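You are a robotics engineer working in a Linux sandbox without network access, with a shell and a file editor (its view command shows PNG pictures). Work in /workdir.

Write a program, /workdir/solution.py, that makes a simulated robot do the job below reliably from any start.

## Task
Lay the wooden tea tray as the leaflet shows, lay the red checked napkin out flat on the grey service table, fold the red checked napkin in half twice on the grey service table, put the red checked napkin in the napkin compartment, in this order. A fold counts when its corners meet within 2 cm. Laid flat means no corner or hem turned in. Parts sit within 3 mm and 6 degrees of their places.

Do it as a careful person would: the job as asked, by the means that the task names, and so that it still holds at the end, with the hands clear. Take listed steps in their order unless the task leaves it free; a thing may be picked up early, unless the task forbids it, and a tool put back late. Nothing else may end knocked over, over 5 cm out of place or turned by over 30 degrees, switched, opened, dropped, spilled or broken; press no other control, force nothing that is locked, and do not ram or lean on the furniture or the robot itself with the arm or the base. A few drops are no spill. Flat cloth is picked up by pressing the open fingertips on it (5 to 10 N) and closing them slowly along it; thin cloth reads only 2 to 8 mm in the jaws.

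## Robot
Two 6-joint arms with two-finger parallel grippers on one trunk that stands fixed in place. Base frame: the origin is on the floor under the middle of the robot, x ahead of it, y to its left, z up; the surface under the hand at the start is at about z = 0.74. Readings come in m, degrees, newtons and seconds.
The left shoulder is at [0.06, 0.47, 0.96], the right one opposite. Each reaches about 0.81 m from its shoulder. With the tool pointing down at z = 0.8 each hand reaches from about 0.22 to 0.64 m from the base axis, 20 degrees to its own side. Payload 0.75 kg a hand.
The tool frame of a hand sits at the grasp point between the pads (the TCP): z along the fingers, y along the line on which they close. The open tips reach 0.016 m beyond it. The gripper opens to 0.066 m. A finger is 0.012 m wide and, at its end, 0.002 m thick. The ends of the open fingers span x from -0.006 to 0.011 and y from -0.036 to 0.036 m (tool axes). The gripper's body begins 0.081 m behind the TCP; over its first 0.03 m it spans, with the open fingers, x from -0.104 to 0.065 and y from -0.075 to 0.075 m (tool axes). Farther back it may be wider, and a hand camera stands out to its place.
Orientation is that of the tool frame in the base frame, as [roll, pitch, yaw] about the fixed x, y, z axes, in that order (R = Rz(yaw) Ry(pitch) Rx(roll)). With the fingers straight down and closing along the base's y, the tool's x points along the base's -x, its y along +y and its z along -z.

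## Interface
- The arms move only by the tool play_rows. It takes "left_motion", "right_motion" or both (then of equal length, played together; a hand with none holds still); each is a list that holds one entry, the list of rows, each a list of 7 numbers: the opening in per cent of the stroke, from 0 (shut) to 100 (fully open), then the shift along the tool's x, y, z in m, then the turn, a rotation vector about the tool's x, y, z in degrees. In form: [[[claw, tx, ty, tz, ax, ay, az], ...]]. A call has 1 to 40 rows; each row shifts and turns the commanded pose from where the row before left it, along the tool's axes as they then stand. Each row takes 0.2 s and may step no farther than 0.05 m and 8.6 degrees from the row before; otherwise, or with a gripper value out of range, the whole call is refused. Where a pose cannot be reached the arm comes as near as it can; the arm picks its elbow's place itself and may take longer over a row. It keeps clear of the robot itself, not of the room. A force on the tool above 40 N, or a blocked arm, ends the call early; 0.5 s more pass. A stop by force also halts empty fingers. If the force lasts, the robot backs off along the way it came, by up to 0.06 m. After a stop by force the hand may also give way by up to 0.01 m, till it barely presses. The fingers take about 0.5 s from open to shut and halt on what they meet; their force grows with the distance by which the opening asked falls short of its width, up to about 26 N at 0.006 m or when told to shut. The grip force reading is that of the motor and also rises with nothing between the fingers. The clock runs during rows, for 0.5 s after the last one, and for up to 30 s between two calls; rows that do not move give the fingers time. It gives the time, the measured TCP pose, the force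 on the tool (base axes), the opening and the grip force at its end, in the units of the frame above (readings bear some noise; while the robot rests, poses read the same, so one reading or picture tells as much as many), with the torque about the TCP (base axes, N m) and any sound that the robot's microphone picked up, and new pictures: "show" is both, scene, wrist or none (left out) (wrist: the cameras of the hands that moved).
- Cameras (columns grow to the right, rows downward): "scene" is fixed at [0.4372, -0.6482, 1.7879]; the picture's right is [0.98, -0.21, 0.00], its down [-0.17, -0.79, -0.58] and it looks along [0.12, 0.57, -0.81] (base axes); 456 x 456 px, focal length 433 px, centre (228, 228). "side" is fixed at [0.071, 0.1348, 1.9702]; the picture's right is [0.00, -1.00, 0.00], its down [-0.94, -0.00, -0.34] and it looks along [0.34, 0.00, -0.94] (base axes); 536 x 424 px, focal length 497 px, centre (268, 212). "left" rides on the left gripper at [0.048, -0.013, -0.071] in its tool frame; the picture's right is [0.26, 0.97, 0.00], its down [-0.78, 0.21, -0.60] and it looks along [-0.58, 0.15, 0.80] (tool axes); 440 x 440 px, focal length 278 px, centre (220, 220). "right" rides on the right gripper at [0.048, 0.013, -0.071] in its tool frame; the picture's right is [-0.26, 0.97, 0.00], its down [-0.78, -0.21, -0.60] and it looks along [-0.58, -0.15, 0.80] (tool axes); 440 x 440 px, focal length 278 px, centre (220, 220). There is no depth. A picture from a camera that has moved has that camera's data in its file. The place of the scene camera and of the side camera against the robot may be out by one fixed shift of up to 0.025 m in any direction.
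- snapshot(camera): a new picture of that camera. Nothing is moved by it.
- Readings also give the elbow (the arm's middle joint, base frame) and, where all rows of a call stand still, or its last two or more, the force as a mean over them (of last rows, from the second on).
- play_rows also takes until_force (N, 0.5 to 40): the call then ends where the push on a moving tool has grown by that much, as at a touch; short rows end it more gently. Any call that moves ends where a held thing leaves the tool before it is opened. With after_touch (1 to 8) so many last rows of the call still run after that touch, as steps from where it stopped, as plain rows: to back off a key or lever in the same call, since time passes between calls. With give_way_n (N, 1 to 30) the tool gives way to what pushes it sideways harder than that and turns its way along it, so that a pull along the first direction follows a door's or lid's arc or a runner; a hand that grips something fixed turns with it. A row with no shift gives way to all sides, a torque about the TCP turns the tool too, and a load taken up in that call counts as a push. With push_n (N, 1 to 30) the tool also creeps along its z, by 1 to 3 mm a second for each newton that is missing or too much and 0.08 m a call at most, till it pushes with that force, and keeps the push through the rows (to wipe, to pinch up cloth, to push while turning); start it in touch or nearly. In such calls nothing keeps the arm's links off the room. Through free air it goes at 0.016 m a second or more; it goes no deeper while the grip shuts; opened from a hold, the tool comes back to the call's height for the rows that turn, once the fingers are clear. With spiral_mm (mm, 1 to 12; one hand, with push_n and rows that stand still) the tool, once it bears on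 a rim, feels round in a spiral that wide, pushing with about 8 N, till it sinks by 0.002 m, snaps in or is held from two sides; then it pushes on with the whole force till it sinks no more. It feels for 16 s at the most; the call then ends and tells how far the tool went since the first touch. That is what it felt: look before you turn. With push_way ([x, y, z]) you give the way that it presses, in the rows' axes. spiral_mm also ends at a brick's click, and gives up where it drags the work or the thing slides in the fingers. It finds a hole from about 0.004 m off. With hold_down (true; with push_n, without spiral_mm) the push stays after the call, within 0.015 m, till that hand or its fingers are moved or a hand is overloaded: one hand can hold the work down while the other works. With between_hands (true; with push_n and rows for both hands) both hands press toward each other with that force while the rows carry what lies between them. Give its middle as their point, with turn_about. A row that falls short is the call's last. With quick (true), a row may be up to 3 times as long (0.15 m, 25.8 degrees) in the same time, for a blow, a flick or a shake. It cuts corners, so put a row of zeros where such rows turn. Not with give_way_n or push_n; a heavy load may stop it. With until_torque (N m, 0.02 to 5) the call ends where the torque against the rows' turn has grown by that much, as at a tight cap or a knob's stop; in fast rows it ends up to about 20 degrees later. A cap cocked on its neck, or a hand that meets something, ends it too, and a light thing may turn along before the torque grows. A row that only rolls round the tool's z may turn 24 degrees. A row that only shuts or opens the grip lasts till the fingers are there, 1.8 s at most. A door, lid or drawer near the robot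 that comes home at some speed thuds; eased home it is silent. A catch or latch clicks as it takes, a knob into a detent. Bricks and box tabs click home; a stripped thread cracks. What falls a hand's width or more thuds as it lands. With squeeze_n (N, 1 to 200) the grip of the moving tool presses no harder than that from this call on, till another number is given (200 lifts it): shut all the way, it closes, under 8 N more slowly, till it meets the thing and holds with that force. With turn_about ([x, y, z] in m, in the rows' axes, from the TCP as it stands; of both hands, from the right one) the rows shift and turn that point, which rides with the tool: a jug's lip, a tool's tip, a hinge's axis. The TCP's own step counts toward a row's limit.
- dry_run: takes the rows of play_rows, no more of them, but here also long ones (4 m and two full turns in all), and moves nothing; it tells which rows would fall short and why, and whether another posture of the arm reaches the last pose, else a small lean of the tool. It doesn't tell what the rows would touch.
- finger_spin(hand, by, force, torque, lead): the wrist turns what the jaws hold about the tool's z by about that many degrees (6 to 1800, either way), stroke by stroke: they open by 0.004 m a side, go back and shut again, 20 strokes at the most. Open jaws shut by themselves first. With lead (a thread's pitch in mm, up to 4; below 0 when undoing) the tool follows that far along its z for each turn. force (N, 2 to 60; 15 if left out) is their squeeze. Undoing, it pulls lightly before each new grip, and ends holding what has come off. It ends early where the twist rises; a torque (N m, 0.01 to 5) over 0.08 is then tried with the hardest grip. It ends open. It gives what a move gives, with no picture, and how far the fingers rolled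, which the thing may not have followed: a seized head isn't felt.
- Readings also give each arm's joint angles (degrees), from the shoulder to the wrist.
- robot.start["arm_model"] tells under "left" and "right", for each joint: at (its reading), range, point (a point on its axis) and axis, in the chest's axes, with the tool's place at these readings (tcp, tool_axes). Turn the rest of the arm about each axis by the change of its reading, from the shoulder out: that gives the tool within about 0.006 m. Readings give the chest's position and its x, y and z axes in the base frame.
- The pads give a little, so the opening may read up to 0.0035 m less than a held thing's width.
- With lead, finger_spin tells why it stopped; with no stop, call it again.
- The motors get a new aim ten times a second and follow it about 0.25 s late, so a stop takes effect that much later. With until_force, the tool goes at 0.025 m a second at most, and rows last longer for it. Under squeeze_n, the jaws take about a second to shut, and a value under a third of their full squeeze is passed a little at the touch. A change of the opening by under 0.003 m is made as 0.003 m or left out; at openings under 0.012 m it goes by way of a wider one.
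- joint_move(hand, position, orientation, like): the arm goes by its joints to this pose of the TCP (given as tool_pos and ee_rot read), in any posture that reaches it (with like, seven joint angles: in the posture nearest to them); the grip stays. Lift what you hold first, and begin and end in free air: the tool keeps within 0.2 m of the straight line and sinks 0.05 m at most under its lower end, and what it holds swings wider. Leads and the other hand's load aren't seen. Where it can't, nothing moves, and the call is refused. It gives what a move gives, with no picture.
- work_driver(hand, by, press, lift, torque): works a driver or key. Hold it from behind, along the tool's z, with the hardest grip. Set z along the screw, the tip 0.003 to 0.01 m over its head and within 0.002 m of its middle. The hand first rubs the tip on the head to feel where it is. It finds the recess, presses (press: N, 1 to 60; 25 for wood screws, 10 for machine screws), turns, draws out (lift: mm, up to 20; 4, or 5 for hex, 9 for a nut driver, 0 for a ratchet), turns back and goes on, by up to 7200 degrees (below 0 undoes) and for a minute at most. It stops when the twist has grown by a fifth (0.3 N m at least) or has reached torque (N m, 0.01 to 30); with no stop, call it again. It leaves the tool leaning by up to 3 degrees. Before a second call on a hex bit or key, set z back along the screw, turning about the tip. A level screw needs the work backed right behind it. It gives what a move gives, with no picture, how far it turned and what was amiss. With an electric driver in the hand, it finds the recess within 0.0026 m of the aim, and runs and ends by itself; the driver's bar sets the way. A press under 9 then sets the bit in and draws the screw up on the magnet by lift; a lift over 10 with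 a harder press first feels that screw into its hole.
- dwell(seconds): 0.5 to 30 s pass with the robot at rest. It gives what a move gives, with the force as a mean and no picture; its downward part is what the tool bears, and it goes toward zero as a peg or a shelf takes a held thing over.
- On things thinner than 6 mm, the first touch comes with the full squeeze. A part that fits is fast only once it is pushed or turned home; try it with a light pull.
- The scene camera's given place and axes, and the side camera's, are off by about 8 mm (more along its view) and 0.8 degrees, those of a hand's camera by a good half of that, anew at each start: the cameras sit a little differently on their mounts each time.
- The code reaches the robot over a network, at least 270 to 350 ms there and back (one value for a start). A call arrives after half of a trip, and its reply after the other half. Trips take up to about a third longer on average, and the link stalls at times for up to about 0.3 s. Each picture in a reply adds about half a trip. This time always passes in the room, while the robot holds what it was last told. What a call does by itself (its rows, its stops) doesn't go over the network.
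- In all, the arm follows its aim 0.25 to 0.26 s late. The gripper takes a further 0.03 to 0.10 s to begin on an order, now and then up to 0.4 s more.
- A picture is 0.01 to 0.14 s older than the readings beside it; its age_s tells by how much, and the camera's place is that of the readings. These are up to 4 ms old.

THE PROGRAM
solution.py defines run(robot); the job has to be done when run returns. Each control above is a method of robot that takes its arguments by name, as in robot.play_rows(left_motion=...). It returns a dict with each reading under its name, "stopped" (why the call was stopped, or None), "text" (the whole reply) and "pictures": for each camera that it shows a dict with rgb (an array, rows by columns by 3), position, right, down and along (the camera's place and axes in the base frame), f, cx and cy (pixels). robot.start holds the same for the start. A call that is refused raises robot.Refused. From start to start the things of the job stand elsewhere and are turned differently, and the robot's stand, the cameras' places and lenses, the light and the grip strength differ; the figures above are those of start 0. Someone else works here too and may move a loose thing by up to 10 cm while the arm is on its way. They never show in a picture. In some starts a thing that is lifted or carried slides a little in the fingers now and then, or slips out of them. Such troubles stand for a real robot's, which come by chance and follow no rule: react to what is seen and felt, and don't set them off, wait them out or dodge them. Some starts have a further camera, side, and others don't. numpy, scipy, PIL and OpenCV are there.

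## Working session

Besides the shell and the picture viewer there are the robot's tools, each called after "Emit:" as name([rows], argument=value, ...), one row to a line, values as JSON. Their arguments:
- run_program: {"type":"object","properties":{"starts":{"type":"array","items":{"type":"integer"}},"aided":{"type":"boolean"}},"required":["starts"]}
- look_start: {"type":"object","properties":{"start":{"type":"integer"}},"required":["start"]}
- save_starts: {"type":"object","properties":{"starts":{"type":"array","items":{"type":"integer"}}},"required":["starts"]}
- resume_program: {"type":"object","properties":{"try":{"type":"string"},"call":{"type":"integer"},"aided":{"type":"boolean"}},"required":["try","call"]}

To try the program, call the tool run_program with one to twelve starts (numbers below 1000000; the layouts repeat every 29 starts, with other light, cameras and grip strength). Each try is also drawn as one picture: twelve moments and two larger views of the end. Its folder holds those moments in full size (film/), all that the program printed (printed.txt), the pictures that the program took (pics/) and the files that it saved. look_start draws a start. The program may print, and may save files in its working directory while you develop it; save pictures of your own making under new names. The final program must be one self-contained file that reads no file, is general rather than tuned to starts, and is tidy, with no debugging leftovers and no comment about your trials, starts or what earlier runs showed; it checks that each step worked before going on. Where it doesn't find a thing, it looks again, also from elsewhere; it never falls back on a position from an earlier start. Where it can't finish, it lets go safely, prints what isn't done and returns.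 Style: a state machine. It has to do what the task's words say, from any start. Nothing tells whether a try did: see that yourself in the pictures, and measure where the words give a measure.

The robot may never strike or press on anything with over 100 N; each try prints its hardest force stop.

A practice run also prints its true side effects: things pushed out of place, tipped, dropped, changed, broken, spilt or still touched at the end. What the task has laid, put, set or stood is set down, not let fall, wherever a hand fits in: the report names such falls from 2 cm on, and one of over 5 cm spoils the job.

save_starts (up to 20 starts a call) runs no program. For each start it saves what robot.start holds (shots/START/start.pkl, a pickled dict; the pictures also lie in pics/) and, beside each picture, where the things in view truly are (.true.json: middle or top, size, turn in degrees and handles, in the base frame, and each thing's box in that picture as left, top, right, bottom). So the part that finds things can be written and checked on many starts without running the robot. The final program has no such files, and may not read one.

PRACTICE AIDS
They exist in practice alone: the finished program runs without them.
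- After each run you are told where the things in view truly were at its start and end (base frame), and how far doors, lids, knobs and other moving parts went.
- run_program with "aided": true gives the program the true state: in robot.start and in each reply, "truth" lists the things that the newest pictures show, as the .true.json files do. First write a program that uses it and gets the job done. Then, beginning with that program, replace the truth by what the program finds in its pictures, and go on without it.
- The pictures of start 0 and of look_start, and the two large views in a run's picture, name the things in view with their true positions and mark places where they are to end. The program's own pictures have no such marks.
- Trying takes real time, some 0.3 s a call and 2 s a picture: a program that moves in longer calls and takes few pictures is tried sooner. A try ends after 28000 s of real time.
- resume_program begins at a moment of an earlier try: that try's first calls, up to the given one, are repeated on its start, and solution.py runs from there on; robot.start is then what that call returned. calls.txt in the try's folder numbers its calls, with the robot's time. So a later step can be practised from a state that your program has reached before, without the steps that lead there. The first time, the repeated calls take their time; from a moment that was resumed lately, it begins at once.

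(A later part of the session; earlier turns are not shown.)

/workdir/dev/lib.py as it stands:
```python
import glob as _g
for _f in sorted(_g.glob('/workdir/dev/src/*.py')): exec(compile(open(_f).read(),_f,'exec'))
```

```bash
cd /workdir; ls; ls dev dev/src; cat solution.py; for s in 8 9 15 17 21 25 37 38 44 46 50 54; do echo "== $s"; grep -E "done|lifted|fail|Trouble" runs/010_start$s/out.txt | cut -c1-200; done
```

```text
dev
pics
runs
shots
solution.py
start0
view
dev:
__pycache__
common.py
err2.py
err_model.py
fingers_ba.py
g.npy
harness.py
kin0.py
lib.py
mock.py
probe_base.py
show.py
slack.py
src
tray_ba.py
xp.py

dev/src:
a_base.py
b_edges.py
c_fingers.py
d_arms.py
e_tray.py
y_job.py
import sys; sys.path.insert(0,'/workdir/dev')
from harness import wrap as hwrap
from xp import *
def main(robot):
    s=X(robot); s.calib(); rig=s.rig; k=start_no()
    s.hover('start',(.42,.05)); C=s.C(); C[:,2]=TABLE_Z
    o=np.argsort(C[:,1]); ML,MR=C[o[2:]].mean(0),C[o[:2]].mean(0); b0=bearing(ML-MR); c0=(ML+MR)/2-.004*heading(b0)
    width,push={8:(.045,5),9:(.045,5),15:(.045,8),17:(.045,8),21:(.055,5),25:(.055,5),37:(.055,8),38:(.055,8),44:(.045,11),46:(.05,3),50:(.04,6),54:(.04,9)}[k]
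    sep=.28
    ok=s.pinch(pair(c0,b0,sep,0,(8,8),free=False),width,push); s.snap('pinched')
    if not ok: print('no pinch'); return
    sep=norm(s.tips['left']-s.tips['right'])
    x0=max(.27,s.tray.p[0]-.176); end=np.array([x0+.03,.065]); way=heading(186); K=lay(end,way,96,sep,(10,25),(0,5),.25,.16)
    s.keys([pair(c0,b0,sep,.16,(12,18)),K[0]],'F1 hang',rest=1)
    s.keys(K[1:],'F1 low',rest=1); s.let_go(K[-1],way,'F1 done'); s.hover('F1 done')
    C=s.C(); C[:,2]=TABLE_Z; o=np.argsort(C[:,1]); A,B=C[o[2:]].mean(0),C[o[:2]].mean(0); b2=bearing(A-B)-90; u=heading(b2)
    M=(A+B)/2; depth=.152
    if MOCK: b2=6; u=heading(6); M=at_height(end,TABLE_Z)+.135*u
    far=M-.02*u; near=M-(depth-.012)*u; sep=norm(far-near); c=(far+near)/2
    L=(8,33)
    ok=s.pinch(pair(c,b2,sep,0,L,True,False),width,push,tag='pinch2'); s.snap('pinched2')
    if not ok: print('no pinch2'); return
    sep=norm(s.tips['left']-s.tips['right']); way=heading(b2-90)
    K=lay(c+.125*way,way,b2,sep,L,L,.23,.16,True)
    s.keys([pair(c,b2,sep,.16,L,True),K[0]],'F2 hang',rest=1)
    s.keys(K[1:],'F2 low',rest=1); s.let_go(K[-1],way,'F2 done'); s.hover('F2 done',(.36,.0))
    rig.go('left',PARKED['left'])
    spine=c+(.125+.015)*way; P=at_height(spine-(width/2+.01)*way,TABLE_Z)
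    def one(p,z,b=0): return {'right':tip_pose(at_height(p,TABLE_Z+z),level_axes(b,5))}
    ok=s.pinch(one(P,0,b2),width,push,tag='pinch3'); s.snap('pinched3')
    if not ok: print('no pinch3'); return
    c=s.tray(COMPARTMENT); Y=np.array([0,1,0])
    s.keys([one(c+.15*Y,.06),one(c+.06*Y,.06)],'C hang')
    K=[one(c-.02*Y,.045),one(c-.07*Y,.022)]; s.keys(K,'C low',rest=1); s.let_go(K[-1],-.6*Y,'C done')
    rig.go('right',viewpoint(rig['right'],c,.28,0,0),opening=FULL_OPENING,rest=1,show=True); rig.go('right',PARKED['right']); s.snap('C done')
    print('done')
run=hwrap(main)
== 8
  lifted l z28.0 r-0.7 w2.1 f21 F-4 | r z23.6 r0.5 w2.1 f21 F-3 | 
F1 done [[0.422, 0.253], [0.463, -0.068], [0.466, -0.075], [0.424, 0.245]] top 0.756 open 0.53 d [324, 8, 323, 8, 331, 315]
  lifted l z23.1 r0.6 w1.8 f21 F-2 | r z19.0 r-1.0 w1.8 f21 F-2 | 
F2 done [[0.267, 0.144], [0.346, 0.008], [0.463, 0.1], [0.427, 0.107]] top 0.769 open 0.36 d [157, 149, 37, 164, 201, 128]
  lifted r z26.6 r0.2 w2.6 f21 F-2 | 
C done [[0.274, -0.171], [0.271, -0.158], [0.399, -0.26], [0.375, -0.27]] top 0.792 open 0.33 d [13, 168, 26, 146, 158, 158]
done
== 9
  lifted l z29.4 r0.1 w2.4 f3 F-2 | r z24.1 r0.4 w2.4 f6 F-2 | 
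F1 done [[0.422, 0.249], [0.459, -0.073], [0.464, -0.078], [0.424, 0.242]] top 0.756 open 0.54 d [324, 7, 322, 7, 330, 317]
  lifted l z24.3 r1.2 w1.6 f33 F-2 | r z21.2 r-1.0 w1.6 f33 F-2 | 
F2 done [[0.244, 0.136], [0.266, 0.03], [0.449, 0.08], [0.445, 0.093]] top 0.773 open 0.37 d [108, 190, 14, 206, 213, 190]
  lifted r z24.1 r-0.4 w1.6 f32 F-3 | 
C done [[0.379, -0.087], [0.285, -0.132], [0.468, -0.159], [0.443, -0.221]] top 0.786 open 0.35 d [109, 185, 67, 150, 116, 182]
done
== 15
  lifted l z23.7 r-0.8 w2.2 f7 F-3 | r z20.3 r1.1 w1.9 f33 F-3 | 
F1 done [[0.416, 0.249], [0.456, -0.073], [0.467, -0.075], [0.42, 0.244]] top 0.757 open 0.53 d [324, 11, 322, 6, 328, 319]
  lifted l z33.2 r-0.4 w1.9 f6 F-3 | r z35.9 r0.5 w0.0 f26 F-2 | 
== 17
  lifted l z26.1 r-0.3 w2.0 f33 F-2 | r z19.2 r0.8 w1.7 f33 F-3 | 
F1 done [[0.415, 0.248], [0.456, -0.073], [0.462, -0.081], [0.422, 0.24]] top 0.757 open 0.54 d [324, 10, 323, 11, 332, 315]
  lifted l z21.6 r1.2 w1.7 f33 F-2 | r z21.5 r0.2 w1.7 f33 F-2 | 
F2 done [[0.297, 0.151], [0.299, 0.049], [0.443, 0.088], [0.446, 0.1]] top 0.771 open 0.36 d [102, 149, 12, 157, 159, 156]
  lifted r z20.4 r-0.5 w1.7 f33 F-3 | 
C done [[0.34, -0.08], [0.301, -0.108], [0.468, -0.17], [0.45, -0.212]] top 0.784 open 0.37 d [56, 179, 47, 173, 157, 182]
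done
== 21
  lifted l z27.9 r-0.2 w1.9 f33 F-2 | r z24.5 r0.4 w1.6 f33 F-2 | 
F1 done [[0.41, 0.247], [0.457, -0.073], [0.462, -0.081], [0.422, 0.239]] top 0.757 open 0.55 d [323, 9, 322, 14, 332, 314]
  lifted l z24.5 r0.7 w7.6 f32 F-2 | r z22.1 r-0.8 w3.5 f5 F-3 | 
F2 done [[0.333, 0.137], [0.325, 0.057], [0.45, 0.085], [0.458, 0.088]] top 0.77 open 0.34 d [80, 128, 9, 134, 128, 137]
  lifted r z26.8 r-0.1 w3.0 f33 F-2 | 
C done [[0.373, -0.184], [0.362, -0.183], [0.463, -0.239], [0.458, -0.236]] top 0.792 open 0.29 d [11, 115, 6, 100, 105, 110]
done
== 25
  lifted l z26.5 r-0.7 w2.1 f23 F-2 | r z26.9 r0.3 w2.1 f22 F-2 | 
F1 done [[0.414, 0.248], [0.461, -0.072], [0.45, -0.092], [0.43, 0.231]] top 0.759 open 0.54 d [323, 23, 324, 23, 342, 305]
  lifted l z24.2 r0.7 w10.2 f22 F-3 | r z23.3 r-0.3 w2.4 f23 F-2 | 
F2 done [[0.355, 0.141], [0.342, 0.067], [0.438, 0.1], [0.44, 0.086]] top 0.767 open 0.32 d [75, 102, 14, 101, 93, 100]
  lifted r z23.9 r-0.6 w3.6 f8 F-3 | 
C done [[0.402, -0.167], [0.4, -0.172], [0.468, -0.22], [0.429, -0.224]] top 0.779 open 0.26 d [5, 83, 39, 63, 85, 60]
done
== 37
  lifted l z23.8 r-1.3 w1.9 f33 F-3 | r z19.0 r0.8 w1.9 f33 F-2 | 
F1 done [[0.418, 0.245], [0.445, -0.078], [0.461, -0.081], [0.426, 0.24]] top 0.757 open 0.54 d [324, 16, 323, 9, 329, 319]
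  lifted l z19.9 r0.9 w3.5 f5 F-3 | r z18.1 r-0.8 w3.2 f9 F-3 | 
F2 done [[0.425, 0.096], [0.426, 0.089], [0.445, 0.086], [0.444, 0.084]] top 0.765 open 0.28 d [7, 19, 2, 22, 22, 19]
  lifted r z33.4 r0.4 w2.2 f4 F-2 | 
C done [[0.349, -0.175], [0.375, -0.176], [0.396, -0.179], [0.35, -0.262]] top 0.783 open 0.34 d [26, 21, 99, 93, 47, 95]
done
== 38
  lifted l z24.1 r-1.1 w1.8 f33 F-3 | r z17.5 r0.9 w2.2 f7 F-4 | 
F1 done [[0.417, 0.252], [0.455, -0.07], [0.461, -0.074], [0.419, 0.246]] top 0.756 open 0.54 d [324, 7, 323, 6, 329, 318]
  lifted l z22.6 r0.6 w1.9 f33 F-2 | r z17.2 r-1.3 w1.7 f33 F-2 | 
F2 done [[0.316, 0.151], [0.263, 0.048], [0.45, 0.087], [0.438, 0.091]] top 0.767 open 0.37 d [116, 191, 13, 136, 148, 180]
  lifted r z21.1 r-0.6 w1.9 f6 F-2 | 
C done [[0.405, -0.103], [0.305, -0.132], [0.482, -0.156], [0.418, -0.213]] top 0.794 open 0.36 d [110, 183, 91, 114, 94, 139]
done
== 44
  lifted l z21.3 r-1.0 w1.9 f33 F-2 | r z16.4 r1.0 w2.1 f6 F-4 | 
F1 done [[0.405, 0.253], [0.453, -0.067], [0.457, -0.076], [0.415, 0.245]] top 0.755 open 0.53 d [324, 10, 324, 13, 333, 314]
  lifted l z20.3 r0.5 w1.6 f33 F-2 | r z14.5 r-1.0 w1.6 f33 F-2 | 
F2 done [[0.24, 0.159], [0.337, 0.09], [0.442, 0.091], [0.446, 0.1]] top 0.767 open 0.35 d [119, 105, 10, 214, 213, 109]
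  lifted r z17.0 r-1.3 w2.2 f33 F-4 | 
C done [[0.277, -0.132], [0.338, -0.171], [0.41, -0.203], [0.441, -0.216]] top 0.791 open 0.28 d [75, 79, 34, 185, 152, 112]
done
== 46
  lifted l z29.0 r-0.4 w2.0 f32 F-3 | r z22.8 r0.6 w2.0 f32 F-3 | 
F1 done [[0.417, 0.249], [0.457, -0.073], [0.461, -0.079], [0.423, 0.242]] top 0.756 open 0.54 d [324, 7, 323, 9, 331, 317]
  lifted l z29.0 r0.2 w2.1 f4 F-2 | r z25.3 r-0.1 w2.0 f32 F-3 | 
F2 done [[0.367, 0.147], [0.339, 0.067], [0.445, 0.097], [0.447, 0.108]] top 0.77 open 0.33 d [85, 110, 11, 89, 93, 116]
  lifted r z25.8 r-0.4 w1.6 f32 F-3 | 
C done [[0.367, -0.107], [0.358, -0.113], [0.454, -0.15], [0.427, -0.194]] top 0.777 open 0.34 d [16, 104, 52, 109, 101, 108]
done
== 50
  lifted l z27.0 r-0.3 w2.2 f7 F-2 | r z21.0 r0.6 w2.0 f5 F-3 | 
F1 done [[0.426, 0.241], [0.44, -0.082], [0.451, -0.085], [0.427, 0.237]] top 0.756 open 0.54 d [323, 11, 323, 4, 327, 319]
  lifted l z33.5 r-0.1 w1.6 f33 F-2 | r z31.4 r0.2 w1.6 f32 F-3 | 
F2 done [[0.31, 0.162], [0.289, 0.058], [0.443, 0.073], [0.445, 0.09]] top 0.776 open 0.34 d [106, 155, 17, 153, 160, 159]
  lifted r z27.3 r0.3 w0.0 f26 F-2 | 
== 54
  lifted l z20.9 r-1.4 w2.3 f3 F-3 | r z19.7 r0.7 w2.1 f3 F-2 | 
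F1 done [[0.426, 0.249], [0.461, -0.073], [0.465, -0.079], [0.428, 0.242]] top 0.756 open 0.53 d [324, 7, 323, 7, 330, 317]
  lifted l z19.7 r1.1 w1.8 f22 F-3 | r z16.5 r-1.0 w1.8 f22 F-3 | 
F2 done [[0.205, 0.122], [0.348, 0.053], [0.453, 0.068], [0.429, 0.105]] top 0.771 open 0.37 d [159, 106, 44, 225, 254, 96]
  lifted r z22.8 r-0.1 w2.1 f22 F-3 | 
C done [[0.202, -0.173], [0.319, -0.178], [0.432, -0.231], [0.403, -0.198]] top 0.792 open 0.3 d [121, 125, 44, 205, 239, 86]
done
```

```bash
cd /workdir/dev; cat xp.py; cat harness.py; cat show.py
```

```text
"""cloth experiments"""
from lib import *
import os,sys,glob,pickle
np.set_printoptions(precision=3,suppress=True)
MOCK=os.getcwd()=='/tmp/mock'
def start_no(): 
    import re; m=re.search(r'start(\d+)',os.getcwd()); return int(m.group(1)) if m else int(sys.argv[1])
def level_axes(forward,lean): return spin(forward)@turn([0,-lean,0])@DOWN
def tip_pose(point,R): return Pose(point-R@TIP,R)
def reaching(hand,point,R,about,tilt=0):
    for t in sorted(range(-55,56,1),key=lambda a:abs(a-tilt)):
        P=tip_pose(point,turn(about*t)@R)
        if within_reach(hand,P) and joints_of(hand,P)[2]>33: return P
    print('  NO TILT',hand,point); return tip_pose(point,R)
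def pair(c,beta,sep,z,leans=(0,0),flip=False,free=True):
    c=at_height(c,TABLE_Z+z); A={'left':level_axes(beta,-leans[0]) if flip else level_axes(beta+180,leans[0]),'right':level_axes(beta,leans[1])}
    P={h:c+sg*sep/2*heading(beta) for h,sg in zip(HANDS,(1,-1))}
    return {h:reaching(h,P[h],A[h],heading(beta)) if free else tip_pose(P[h],A[h]) for h in HANDS}
def lay(end,way,beta,sep,leans0,leans1,travel,top,flip=False,low=.012):
    mix=lambda x,y,a:np.array(x)*(1-a)+np.array(y)*a
    return [pair(at_height(end,0)-way*travel*(1-a),beta,sep,low+(top-low)*b,mix(leans0,leans1,a),flip) for a,b in((0,1),(.25,.8),(.55,.48),(.8,.18),(1,0))]
class X(Job):
    def __init__(s,robot):
        super().__init__(robot); s.r=robot
    def N(s): return s.r.truth['red checked napkin']
    def C(s): return np.array(s.N()['own_corners'])
    def snap(s,tag,cams=('side','scene')):
        s.r.tag=tag
        for c in cams:
            if c in s.r.start['pictures']: s.r.snapshot(camera=c)
        C=s.C(); d=lambda i,j:round(norm(C[i]-C[j])*1000)
        print(tag,C[:,:2].tolist(),'top',s.N()['top_z'],'open',s.N()['lies_open'],'d',[d(0,1),d(1,2),d(2,3),d(3,0),d(0,2),d(1,3)])
    def roll(s,h): return np.degrees(s.rig[h].pose.R[2,1])
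    def state(s,tag,hands,stop=None):
        print(' ',tag,*['%s z%.1f r%.1f w%.1f f%.0f F%.0f |'%(h[0],(s.rig[h].pose(TIP)[2]-.74)*1000,s.roll(h),s.rig[h].opening*1000,s.rig[h].squeeze,s.rig[h].force[2]) for h in hands],(stop or '')[:70])
    def pinch(s,G,width=0.05,push=6,rows=8,tag='pinch',ff=.8):
        rig=s.rig; s.r.tag=tag
        for h in G:
            if not within_reach(h,G[h]): print('  UNREACH',h,joints_of(h,G[h]))
        st=rig.follow({h:[G[h].raised(.12),G[h].raised(.03)] for h in G},opening=width,rest=1,show=True)
        if st: print('  ST',st)
        rig.settle({h:G[h].raised(.015) for h in G},within=.0015,tries=2)
        pre={h:G[h].turned(turn(ff*heading(90+bearing(G[h].p-SHOULDERS[h]))),G[h](TIP)) for h in G}
        st=rig.follow({h:[G[h].raised(.004),pre[h].raised(-.006)] for h in G},step=.007,rest=1); s.state('down',G,st)
        way=list(map(float,unit(sum(g.R.T@-UP for g in G.values()))))
        st=rig.grip(G,width,3,push_n=push,push_way=way); s.state('press',G,st)
        for k in range(2):
            if max(abs(s.roll(h)) for h in G)<.25: break
            R={}
            for h in G:
                ax=rig[h].pose.R.T@unit(np.cross(rig[h].pose.R[:,1],UP)); r=s.roll(h); v=-ax*(r+.2*np.sign(r))*(abs(r)>=.25)
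                R[h]=[[100*width/FULL_OPENING,*(TIP-turn(v)@TIP),*v]]+2*[[100*width/FULL_OPENING]+6*[0]]
            st=rig.play(R,push_n=push,push_way=way); s.state('level',G,st)
        ramp=list(np.linspace(width,.0125,rows+1)[1:])+[0,0]
        st=rig.play({h:[[100*w/FULL_OPENING]+6*[0] for w in ramp] for h in G},push_n=push,push_way=way,show=True); s.state('shut',G,st)
        for h in G: rig[h].direction[1]=-1
        s.tips={h:rig[h].pose(TIP) for h in G}
        st=rig.follow({h:[Pose(at_height(rig[h].pose.p,G[h].p[2]+.03),G[h].R)] for h in G},opening=0,step=.008,rest=1,show=True); s.state('lifted',G,st)
        return all(rig[h].opening>.0007 for h in G)
    def keys(s,K,tag,step=.02,cams=('scene',),**kw):
        s.r.tag=tag; st=s.rig.follow({h:[k[h] for k in K] for h in K[0]},step=step,show=True,**kw); s.state(tag,K[0],st); s.snap(tag,cams)
    def let_go(s,G,way,tag):
        rig=s.rig; s.r.tag=tag
        rig.grip(G,.022,1)
        rig.follow({h:[G[h].shifted(.012*way).raised(.006),G[h].shifted(.03*way).raised(.025),G[h].shifted(.02*way).raised(.13)] for h in G},step=.012)
    def hover(s,tag,c=(.38,.05)):
        s.r.tag=tag; P=pair(np.array(c),90,.36,.25,(0,0))
        s.rig.follow({h:[P[h]] for h in P},opening=FULL_OPENING,rest=1,show=True)
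        s.snap(tag)
    def calib(s):
        for f in sorted(glob.glob(f'/workdir/runs/*_start{start_no()}/log.pkl'))[::-1]:
            try: n=[e['notes'] for e in pickle.load(open(f,'rb')) if isinstance(e,dict) and 'cal' in e.get('notes',{})][-1]
            except Exception: continue
            for h in HANDS: a=s.rig[h]; a.offsets,a.shift,p,R=n['cal'][h]; a.mount=Pose(p,R)
            s.tray=Pose(*n['tray']); s.r.note(**n); return
        if MOCK: s.tray=Pose(np.array([.44,-.28,.74]))
        s.survey(); T=s.r.truth.get('wooden tea tray')
        print('tray',(s.tray.p-T['centre'])[:2]*1000,bearing(s.tray.R[:,0])); s.r.note(cal={h:(s.rig[h].offsets,s.rig[h].shift,s.rig[h].mount.p,s.rig[h].mount.R) for h in HANDS},tray=(s.tray.p,s.tray.R))
"""Development only: records every reply of the robot."""
import pickle, time, sys, traceback, numpy as np, cv2
class Rec:
    def __init__(s,robot):
        s._r=robot; s.truth={}; s.fresh={}; s.start=robot.start; s.Refused=robot.Refused; s.log=[]; s.tag='start'; s.n=0; s.last=robot.start
        s._add('start',{},robot.start,0)
    def _add(s,name,kw,r,dt):
        e={k:v for k,v in r.items() if k!='pictures'}
        e['pictures']={c:dict({k:v for k,v in p.items() if k!='rgb'},png=cv2.imencode('.png',p['rgb'],[cv2.IMWRITE_PNG_COMPRESSION,1])[1]) for c,p in r.get('pictures',{}).items()}
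        e.update(call=name,kw=kw,tag=s.tag,real=dt,n=s.n)
        if name=='snapshot':
            for k,v in s.last.items():
                if k not in e: e[k]=v
        else: s.last={k:v for k,v in r.items() if k not in('pictures','truth')}
        if 'truth' in r: s.truth={**s.truth,**{t['name']:t for t in r['truth']}}; s.fresh={t['name']:t for t in r['truth']}
        s.log.append(e)
    def note(s,**kw): s.log[-1].setdefault('notes',{}).update(kw)
    def __getattr__(s,name):
        f=getattr(s._r,name)
        def g(**kw):
            t=time.time(); r=f(**kw); s.n+=1; s._add(name,kw,r,time.time()-t); return r
        return g
    def save(s): pickle.dump(s.log,open('log.pkl','wb'))
def wrap(fn):
    def run(robot):
        r=Rec(robot); out=sys.stdout; f=open('out.txt','w'); sys.stdout=f; t=time.time()
        try: fn(r)
        except Exception: traceback.print_exc(file=f); traceback.print_exc(file=out)
        finally:
            sys.stdout=out; f.close(); r.save()
            L=open('out.txt').read().strip().split('\n'); print(L[-1][:200],'| real %.0f'%(time.time()-t))
    return run
"""show.py RUN cam tag1,tag2 starts... : sheet of snapshots"""
import sys
from common import *
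run,cam,tags=sys.argv[1:4]; ims=[]; lab=[]; tags=tags.split(',')
for s in sys.argv[4:]:
    L=readlog(f'{run}_start{s}')
    for t in tags:
        c=cam
        if ':' in t: c,t=t.split(':')
        k=-1
        if '#' in t: t,k=t.split('#'); k=int(k)
        es=[e for e in L if e['tag']==t and c in e['pictures']]
        if not es: ims.append(np.zeros((10,10,3),np.uint8)); lab.append(''); continue
        p=es[min(k,len(es)-1)]['pictures'][c]
        if c=='side': im=ortho(p,.17,.66,-.19,.39,.745,.0018)
        elif c=='scene':
            u=proj(p,[.42,.07,.8]); d=np.linalg.norm(p['position']-[.42,.07,.8]); h=p['f']*.27/d; im=crop(p['rgb'],u,h,150/h)[0]
        else: im=cv2.resize(p['rgb'],(300,300),interpolation=cv2.INTER_AREA)
        ims.append(np.clip(im*(110/max(im.mean(),40))**.7,0,255).astype(np.uint8)); lab.append(f'{s} {t}')
sheet(ims,len(tags) if len(tags)>2 else 4 if len(tags)==2 else 5,'/workdir/view/a.png',lab)
```

```bash
cd /workdir/dev; cat src/a_base.py src/d_arms.py
```

```text
"""Lays the tea tray, folds the napkin twice and puts it in its compartment.

Lengths are in metres and angles in degrees, in the robot's base frame unless said otherwise.
"""
from dataclasses import dataclass, field

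import cv2
import numpy as np
from scipy import ndimage
from scipy.optimize import least_squares
from scipy.spatial.transform import Rotation

HANDS = ("left", "right")
UP = np.array([0.0, 0.0, 1.0])
TABLE_Z = 0.74


class Trouble(Exception):
    """A step did not work out; the state machine decides what follows."""


# ---------------------------------------------------------------- geometry

def turn(vector):
    return Rotation.from_rotvec(vector, degrees=True).as_matrix()


def turn_vector(matrix):
    return Rotation.from_matrix(matrix).as_rotvec(degrees=True)


def spin(angle):
    return turn(angle * UP)


def norm(vector):
    return float(np.linalg.norm(vector))


def unit(vector):
    return vector / np.maximum(np.linalg.norm(vector, axis=-1, keepdims=True), 1e-12)


def wrap(angle, period=360.0):
    return (angle + period / 2) % period - period / 2


def bearing(vector):
    return float(np.degrees(np.arctan2(vector[1], vector[0])))


def heading(angle):
    a = np.radians(angle)
    return np.stack([np.cos(a), np.sin(a), 0 * a], -1)


def at_height(point, z):
    return np.array([point[0], point[1], z])


def level(vector):
    return at_height(vector, 0.0)


def tilt_between(a, b):
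    """The shortest turn that takes direction a to direction b, as a rotation vector."""
    axis = np.cross(a, b)
    return unit(axis) * np.degrees(np.arctan2(norm(axis), a @ b))


@dataclass
class Pose:
    p: np.ndarray
    R: np.ndarray = field(default_factory=lambda: np.eye(3))

    def __matmul__(self, other):
        return Pose(self.p + self.R @ other.p, self.R @ other.R)

    def __call__(self, points):
        return self.p + np.asarray(points) @ self.R.T

    def inverse(self):
        return Pose(-self.R.T @ self.p, self.R.T)

    def shifted(self, by):
        return Pose(self.p + by, self.R)

    def raised(self, by):
        return self.shifted(by * UP)

    def turned(self, R, about):
        return Pose(about + R @ (self.p - about), R @ self.R)


# ---------------------------------------------------------------- the arms

UPPER_ARM, FOREARM, HAND_LENGTH = 0.3059, 0.3, 0.2
SHOULDERS = {"left": np.array([0.06, 0.47, 0.96]), "right": np.array([0.06, -0.47, 0.96])}
DOWN = np.diag([-1.0, 1.0, -1.0])
TOOL_IN_WRIST = np.array([[0.0, 0.0, 1.0], [0.0, 1.0, 0.0], [-1.0, 0.0, 0.0]])


def joints_of(hand, pose):
    """Waist, upper arm elevation, elbow bend, forearm roll, wrist pitch and wrist roll for a tool pose."""
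    wrist = pose.p - HAND_LENGTH * pose.R[:, 2] - SHOULDERS[hand]
    span = min(norm(wrist), UPPER_ARM + FOREARM - 1e-4)
    elevation = np.degrees(np.arcsin(unit(wrist)[2])
                           + np.arccos((UPPER_ARM ** 2 + span ** 2 - FOREARM ** 2) / (2 * UPPER_ARM * span)))
    bend = np.degrees(np.arccos((span ** 2 - UPPER_ARM ** 2 - FOREARM ** 2) / (2 * UPPER_ARM * FOREARM)))
    forearm = spin(bearing(wrist)) @ turn([0, bend - elevation, 0])
    wrist_angles = Rotation.from_matrix(forearm.T @ pose.R @ TOOL_IN_WRIST.T).as_euler("XYX", degrees=True)
    return np.r_[bearing(wrist), elevation, bend, wrist_angles]


def pose_of(hand, joints):
    waist, elevation, bend = joints[:3]
    upper = spin(waist) @ turn([0, -elevation, 0])
    forearm = upper @ turn([0, bend, 0])
    R = forearm @ Rotation.from_euler("XYX", joints[3:], degrees=True).as_matrix() @ TOOL_IN_WRIST
    return Pose(SHOULDERS[hand] + UPPER_ARM * upper[:, 0] + FOREARM * forearm[:, 0] + HAND_LENGTH * R[:, 2], R)


def within_reach(hand, pose):
    """Whether the arm takes this pose with some room left in every joint."""
    waist, elevation, bend, roll, pitch, wrist_roll = joints_of(hand, pose)
    return (abs(waist) < 110 and 12 < elevation < 125 and 27 < bend < 150
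            and abs(roll) < 100 and 18 < pitch < 119 and abs(wrist_roll) < 165)


def joint_lag(joints, direction):
    """How far the command has to lead the joints against sag and friction, by the way each last moved."""
    lever = np.cos(np.radians(joints[1]))
    friction = np.array([0.1, 0.39 + 0.55 * lever, 0.34, 0.15, 0.17, 0.1])
    return np.array([0, lever, 0, 0, 0, 0]) + friction * direction


def hand_axes(hand, point, lean=0.0, roll=0.0):
    """Fingers down, leaning away from the shoulder towards a point, rolled about their own axis."""
    return spin(bearing(point - SHOULDERS[hand])) @ turn([0, -lean, 0]) @ spin(roll) @ DOWN


def between(hand, start, end, share):
    """A pose on the straight way between two; wide turns go the way round that the wrist allows."""
    point, change = start.p + share * (end.p - start.p), turn_vector(end.R @ start.R.T)
    first, last = joints_of(hand, start), joints_of(hand, end)
    if norm(change) > 60 or abs(last[5] - first[5]) > 120:
        return Pose(point, pose_of(hand, first + share * (last - first)).R)
    return Pose(point, turn(share * change) @ start.R)


def fine_enough(poses, step):
    return all(norm(b.p - a.p) <= step and norm(turn_vector(b.R @ a.R.T)) <= 6 for a, b in zip(poses, poses[1:]))


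class Arm:
    """One arm: its latest readings, its calibration and the state of its joints' friction."""

    def __init__(self, hand, start):
        self.hand = hand
        self.offsets, self.shift = np.zeros(6), np.zeros(3)
        self.direction = np.zeros(6)
        self.claw = FULL_OPENING
        self.read(start)
        given = self.reading.inverse() @ View(start["pictures"][hand]).camera
        self.given_mount = self.mount = Pose(given.p, turn(turn_vector(given.R)))

    def read(self, reply):
        angles = Rotation.from_euler("xyz", reply[self.hand + "_ee_rot"], degrees=True)
        self.reading = Pose(np.array(reply[self.hand + "_tool_pos"], float), angles.as_matrix())
        self.opening = reply[self.hand + "_grip_width"]
        self.squeeze = reply[self.hand + "_finger_force"]
        self.force = np.array(reply[self.hand + "_wrist_force"], float)

    def corrected(self, reading):
        return pose_of(self.hand, joints_of(self.hand, reading) + self.offsets).shifted(self.shift)

    @property
    def pose(self):
        return self.corrected(self.reading)

    def view(self, picture):
        view = View(picture, self.pose @ self.mount)
        hide_fingers(view, self.pose, self.opening)
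        return view

    def rows(self, poses, openings):
        """The rows that take the tool through these true poses, and the joints' direction after each."""
        joints, direction = joints_of(self.hand, self.reading), self.direction
        command = pose_of(self.hand, joints + joint_lag(joints, direction))
        rows, directions = [], []
        for pose, opening in zip(poses, openings):
            wanted = joints_of(self.hand, pose.shifted(-self.shift)) - self.offsets
            direction, joints = np.clip(direction + (wanted - joints) / 0.06, -1, 1), wanted
            following = pose_of(self.hand, joints + joint_lag(joints, direction))
            step, command = command.inverse() @ following, following
            rows.append([100 * opening / FULL_OPENING, *step.p, *turn_vector(step.R)])
            directions.append(direction)
        return np.round(rows, 6), directions


class Rig:
    """The two arms and the calls that move them. Poses are true poses of the tool, by hand."""

    def __init__(self, robot):
        self.robot = robot
        self.arms = {hand: Arm(hand, robot.start) for hand in HANDS}
        self.views = {}

    def __getitem__(self, hand):
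        return self.arms[hand]

    def play(self, rows, show=False, **options):
        """Plays rows by hand; gives the reason if the call was stopped."""
        motions = {hand + "_motion": [np.asarray(rows[hand], float).tolist()] for hand in rows}
        reply = self.robot.play_rows(**motions, show="wrist" if show else "none", **options)
        for arm in self.arms.values():
            arm.read(reply)
        for hand in rows:
            self[hand].claw = rows[hand][-1][0] / 100 * FULL_OPENING
        self.views = {hand: self[hand].view(picture) for hand, picture in reply["pictures"].items()}
        return reply["stopped"]

    def follow(self, paths, opening=None, step=0.03, rest=0, show=False, **options):
        """Takes the hands through their lists of poses in step with each other."""
        poses = {hand: [self[hand].pose] for hand in paths}
        for leg in zip(*paths.values()):
            count = 1
            while True:
                legs = {hand: [between(hand, poses[hand][-1], end, share) for share in np.linspace(0, 1, count + 1)]
                        for hand, end in zip(paths, leg)}
                if count > 120 or all(fine_enough(part, step) for part in legs.values()):
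                    break
                count += 1 + count // 4
            for hand in paths:
                poses[hand] += legs[hand][1:]
        rows, directions = {}, {}
        for hand in paths:
            arm, route = self[hand], poses[hand][1:] + rest * poses[hand][-1:]
            rows[hand], directions[hand] = arm.rows(route, [arm.claw if opening is None else opening] * len(route))
        total = len(route)
        for part in np.array_split(np.arange(total), -(-total // 40)):
            stopped = self.play({hand: rows[hand][part] for hand in paths}, show and part[-1] == total - 1, **options)
            for hand in paths:
                self[hand].direction = directions[hand][part[-1]]
            if stopped:
                return stopped
        return None

    def go(self, hand, *poses, **options):
        return self.follow({hand: poses}, **options)

    def settle(self, goals, within=0.001, tries=5, **options):
        """Repeats a move until the readings agree with the goals."""
        for _ in range(tries):
            away = {hand: [goal] for hand, goal in goals.items() if norm(self[hand].pose.p - goal.p) > within
                    or norm(turn_vector(self[hand].pose.R @ goal.R.T)) > 500 * within}
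            if not away or self.follow(away, rest=1, **options):
                return

    def grip(self, hands, opening, rows=3, **options):
        """Opens or shuts the fingers evenly over so many rows, with the hands at rest."""
        ramps = {hand: np.linspace(self[hand].claw, opening, rows + 1)[1:] for hand in hands}
        return self.play({hand: [[100 * width / FULL_OPENING] + 6 * [0] for width in ramp]
                          for hand, ramp in ramps.items()}, **options)

    def look(self, hand):
        return self[hand].view(self.robot.snapshot(camera=hand)["pictures"][hand])
```

```bash
cd /workdir/dev; python3 show.py 010 side "F1 done,scene:pinched2,scene:F2 hang,scene:F2 low,F2 done" 9 21 37 38
```

```text
(no output)
```

View /workdir/view/a.png

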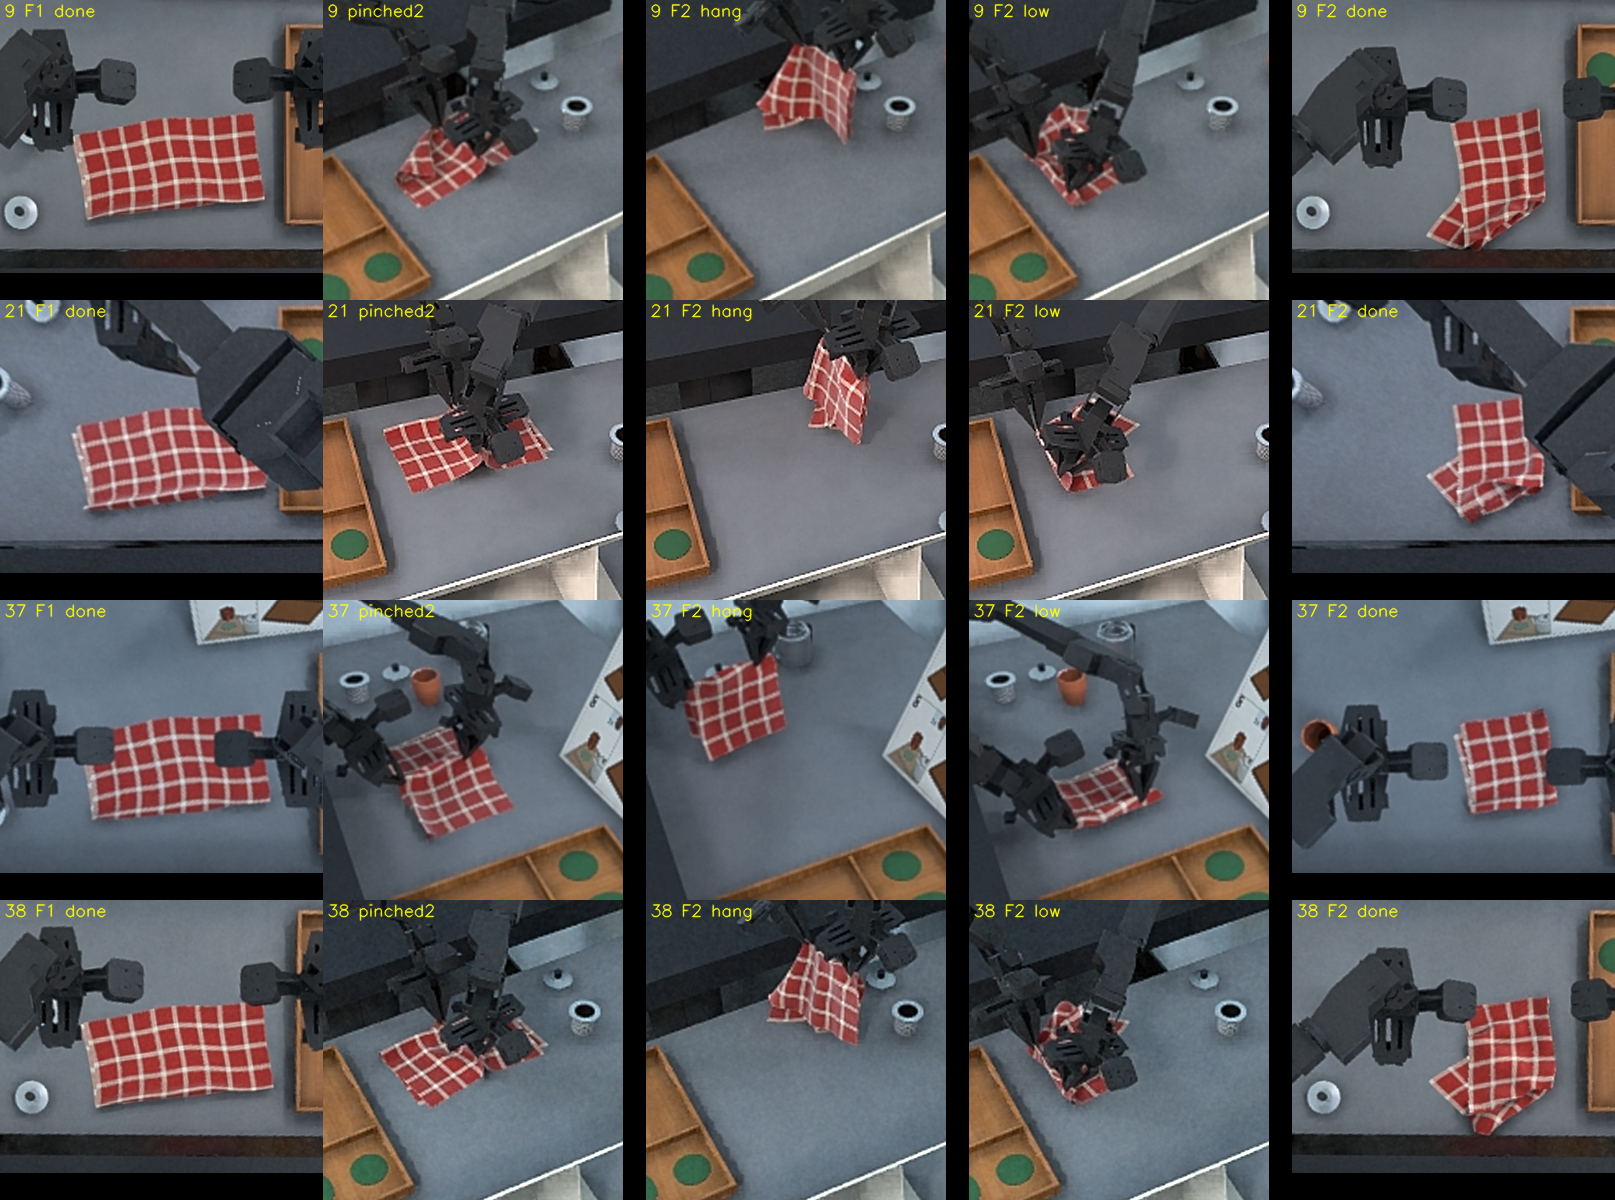

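```bash
cd /workdir/dev; python3 show.py 010 left "pinch2#0,pinch2#1,pinch2#2,right:pinch2#0,right:pinch2#1,right:pinch2#2" 9 21 37 38 25; for s in 9 21 37 38 25; do grep -A12 "^F1 done" ../runs/010_start$s/out.txt | grep -E "down|press|level|shut|lifted"; echo; done
```

```text
  down l z1.4 r0.1 w44.8 f0 F8 | r z7.2 r0.4 w44.8 f0 F12 | 
  press l z1.5 r0.1 w44.8 f0 F9 | r z7.3 r0.4 w44.8 f0 F8 | 
  level l z1.5 r0.1 w44.8 f0 F8 | r z7.4 r0.1 w44.8 f0 F6 | 
  shut l z1.2 r-0.1 w4.0 f4 F7 | r z8.5 r0.0 w2.0 f33 F8 | 
  lifted l z24.3 r1.2 w1.6 f33 F-2 | r z21.2 r-1.0 w1.6 f33 F-2 | 
  down r z4.2 r0.0 w44.4 f0 F12 | 

  down l z1.4 r-0.0 w54.8 f0 F9 | r z0.6 r-0.5 w54.8 f1 F8 | 
  press l z1.5 r-0.0 w54.8 f0 F7 | r z0.6 r-0.5 w54.8 f0 F7 | 
  level l z1.5 r-0.0 w54.8 f0 F6 | r z0.6 r-0.4 w54.8 f1 F9 | 
  level l z1.5 r-0.0 w54.8 f0 F7 | r z0.8 r0.0 w54.8 f0 F9 | 
  shut l z1.3 r0.2 w7.8 f32 F7 | r z0.4 r1.3 w3.8 f5 F8 | 
  lifted l z24.5 r0.7 w7.6 f32 F-2 | r z22.1 r-0.8 w3.5 f5 F-3 | 

  down l z3.5 r-0.2 w55.0 f0 F12 | r z7.2 r0.1 w55.0 f0 F13 | 
  press l z3.6 r-0.1 w55.0 f0 F9 | r z7.3 r0.1 w55.0 f0 F10 | 
  shut l z3.3 r-0.1 w3.5 f4 F10 | r z7.4 r0.2 w9.0 f28 F10 | 
  lifted l z19.9 r0.9 w3.5 f5 F-3 | r z18.1 r-0.8 w3.2 f9 F-3 | 
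  down r z5.0 r0.2 w54.7 f0 F13 | 
  press r z5.1 r0.1 w54.7 f0 F10 | 

  down l z0.7 r0.2 w54.6 f0 F9 | r z7.5 r0.0 w55.1 f0 F12 | 
  press l z0.6 r0.2 w54.5 f0 F9 | r z7.6 r-0.1 w55.0 f0 F10 | 
  shut l z0.6 r0.1 w4.3 f6 F10 | r z7.5 r0.3 w4.8 f10 F11 | 
  lifted l z22.6 r0.6 w1.9 f33 F-2 | r z17.2 r-1.3 w1.7 f33 F-2 | 
  down r z4.3 r0.0 w54.7 f0 F12 | 
  press r z4.3 r0.0 w54.7 f0 F10 | 

  down l z2.0 r-0.1 w54.3 f0 F10 | r z5.1 r-0.2 w55.2 f1 F12 | 
  press l z2.1 r-0.1 w54.3 f0 F7 | r z5.1 r-0.3 w54.9 f0 F9 | 
  level l z2.2 r-0.1 w54.3 f0 F9 | r z5.2 r-0.2 w54.6 f0 F7 | 
  shut l z2.0 r-0.0 w10.2 f23 F8 | r z5.4 r0.3 w3.0 f23 F6 | 
  lifted l z24.2 r0.7 w10.2 f22 F-3 | r z23.3 r-0.3 w2.4 f23 F-2 | 
  down r z3.7 r0.2 w54.9 f0 F10 | 
```

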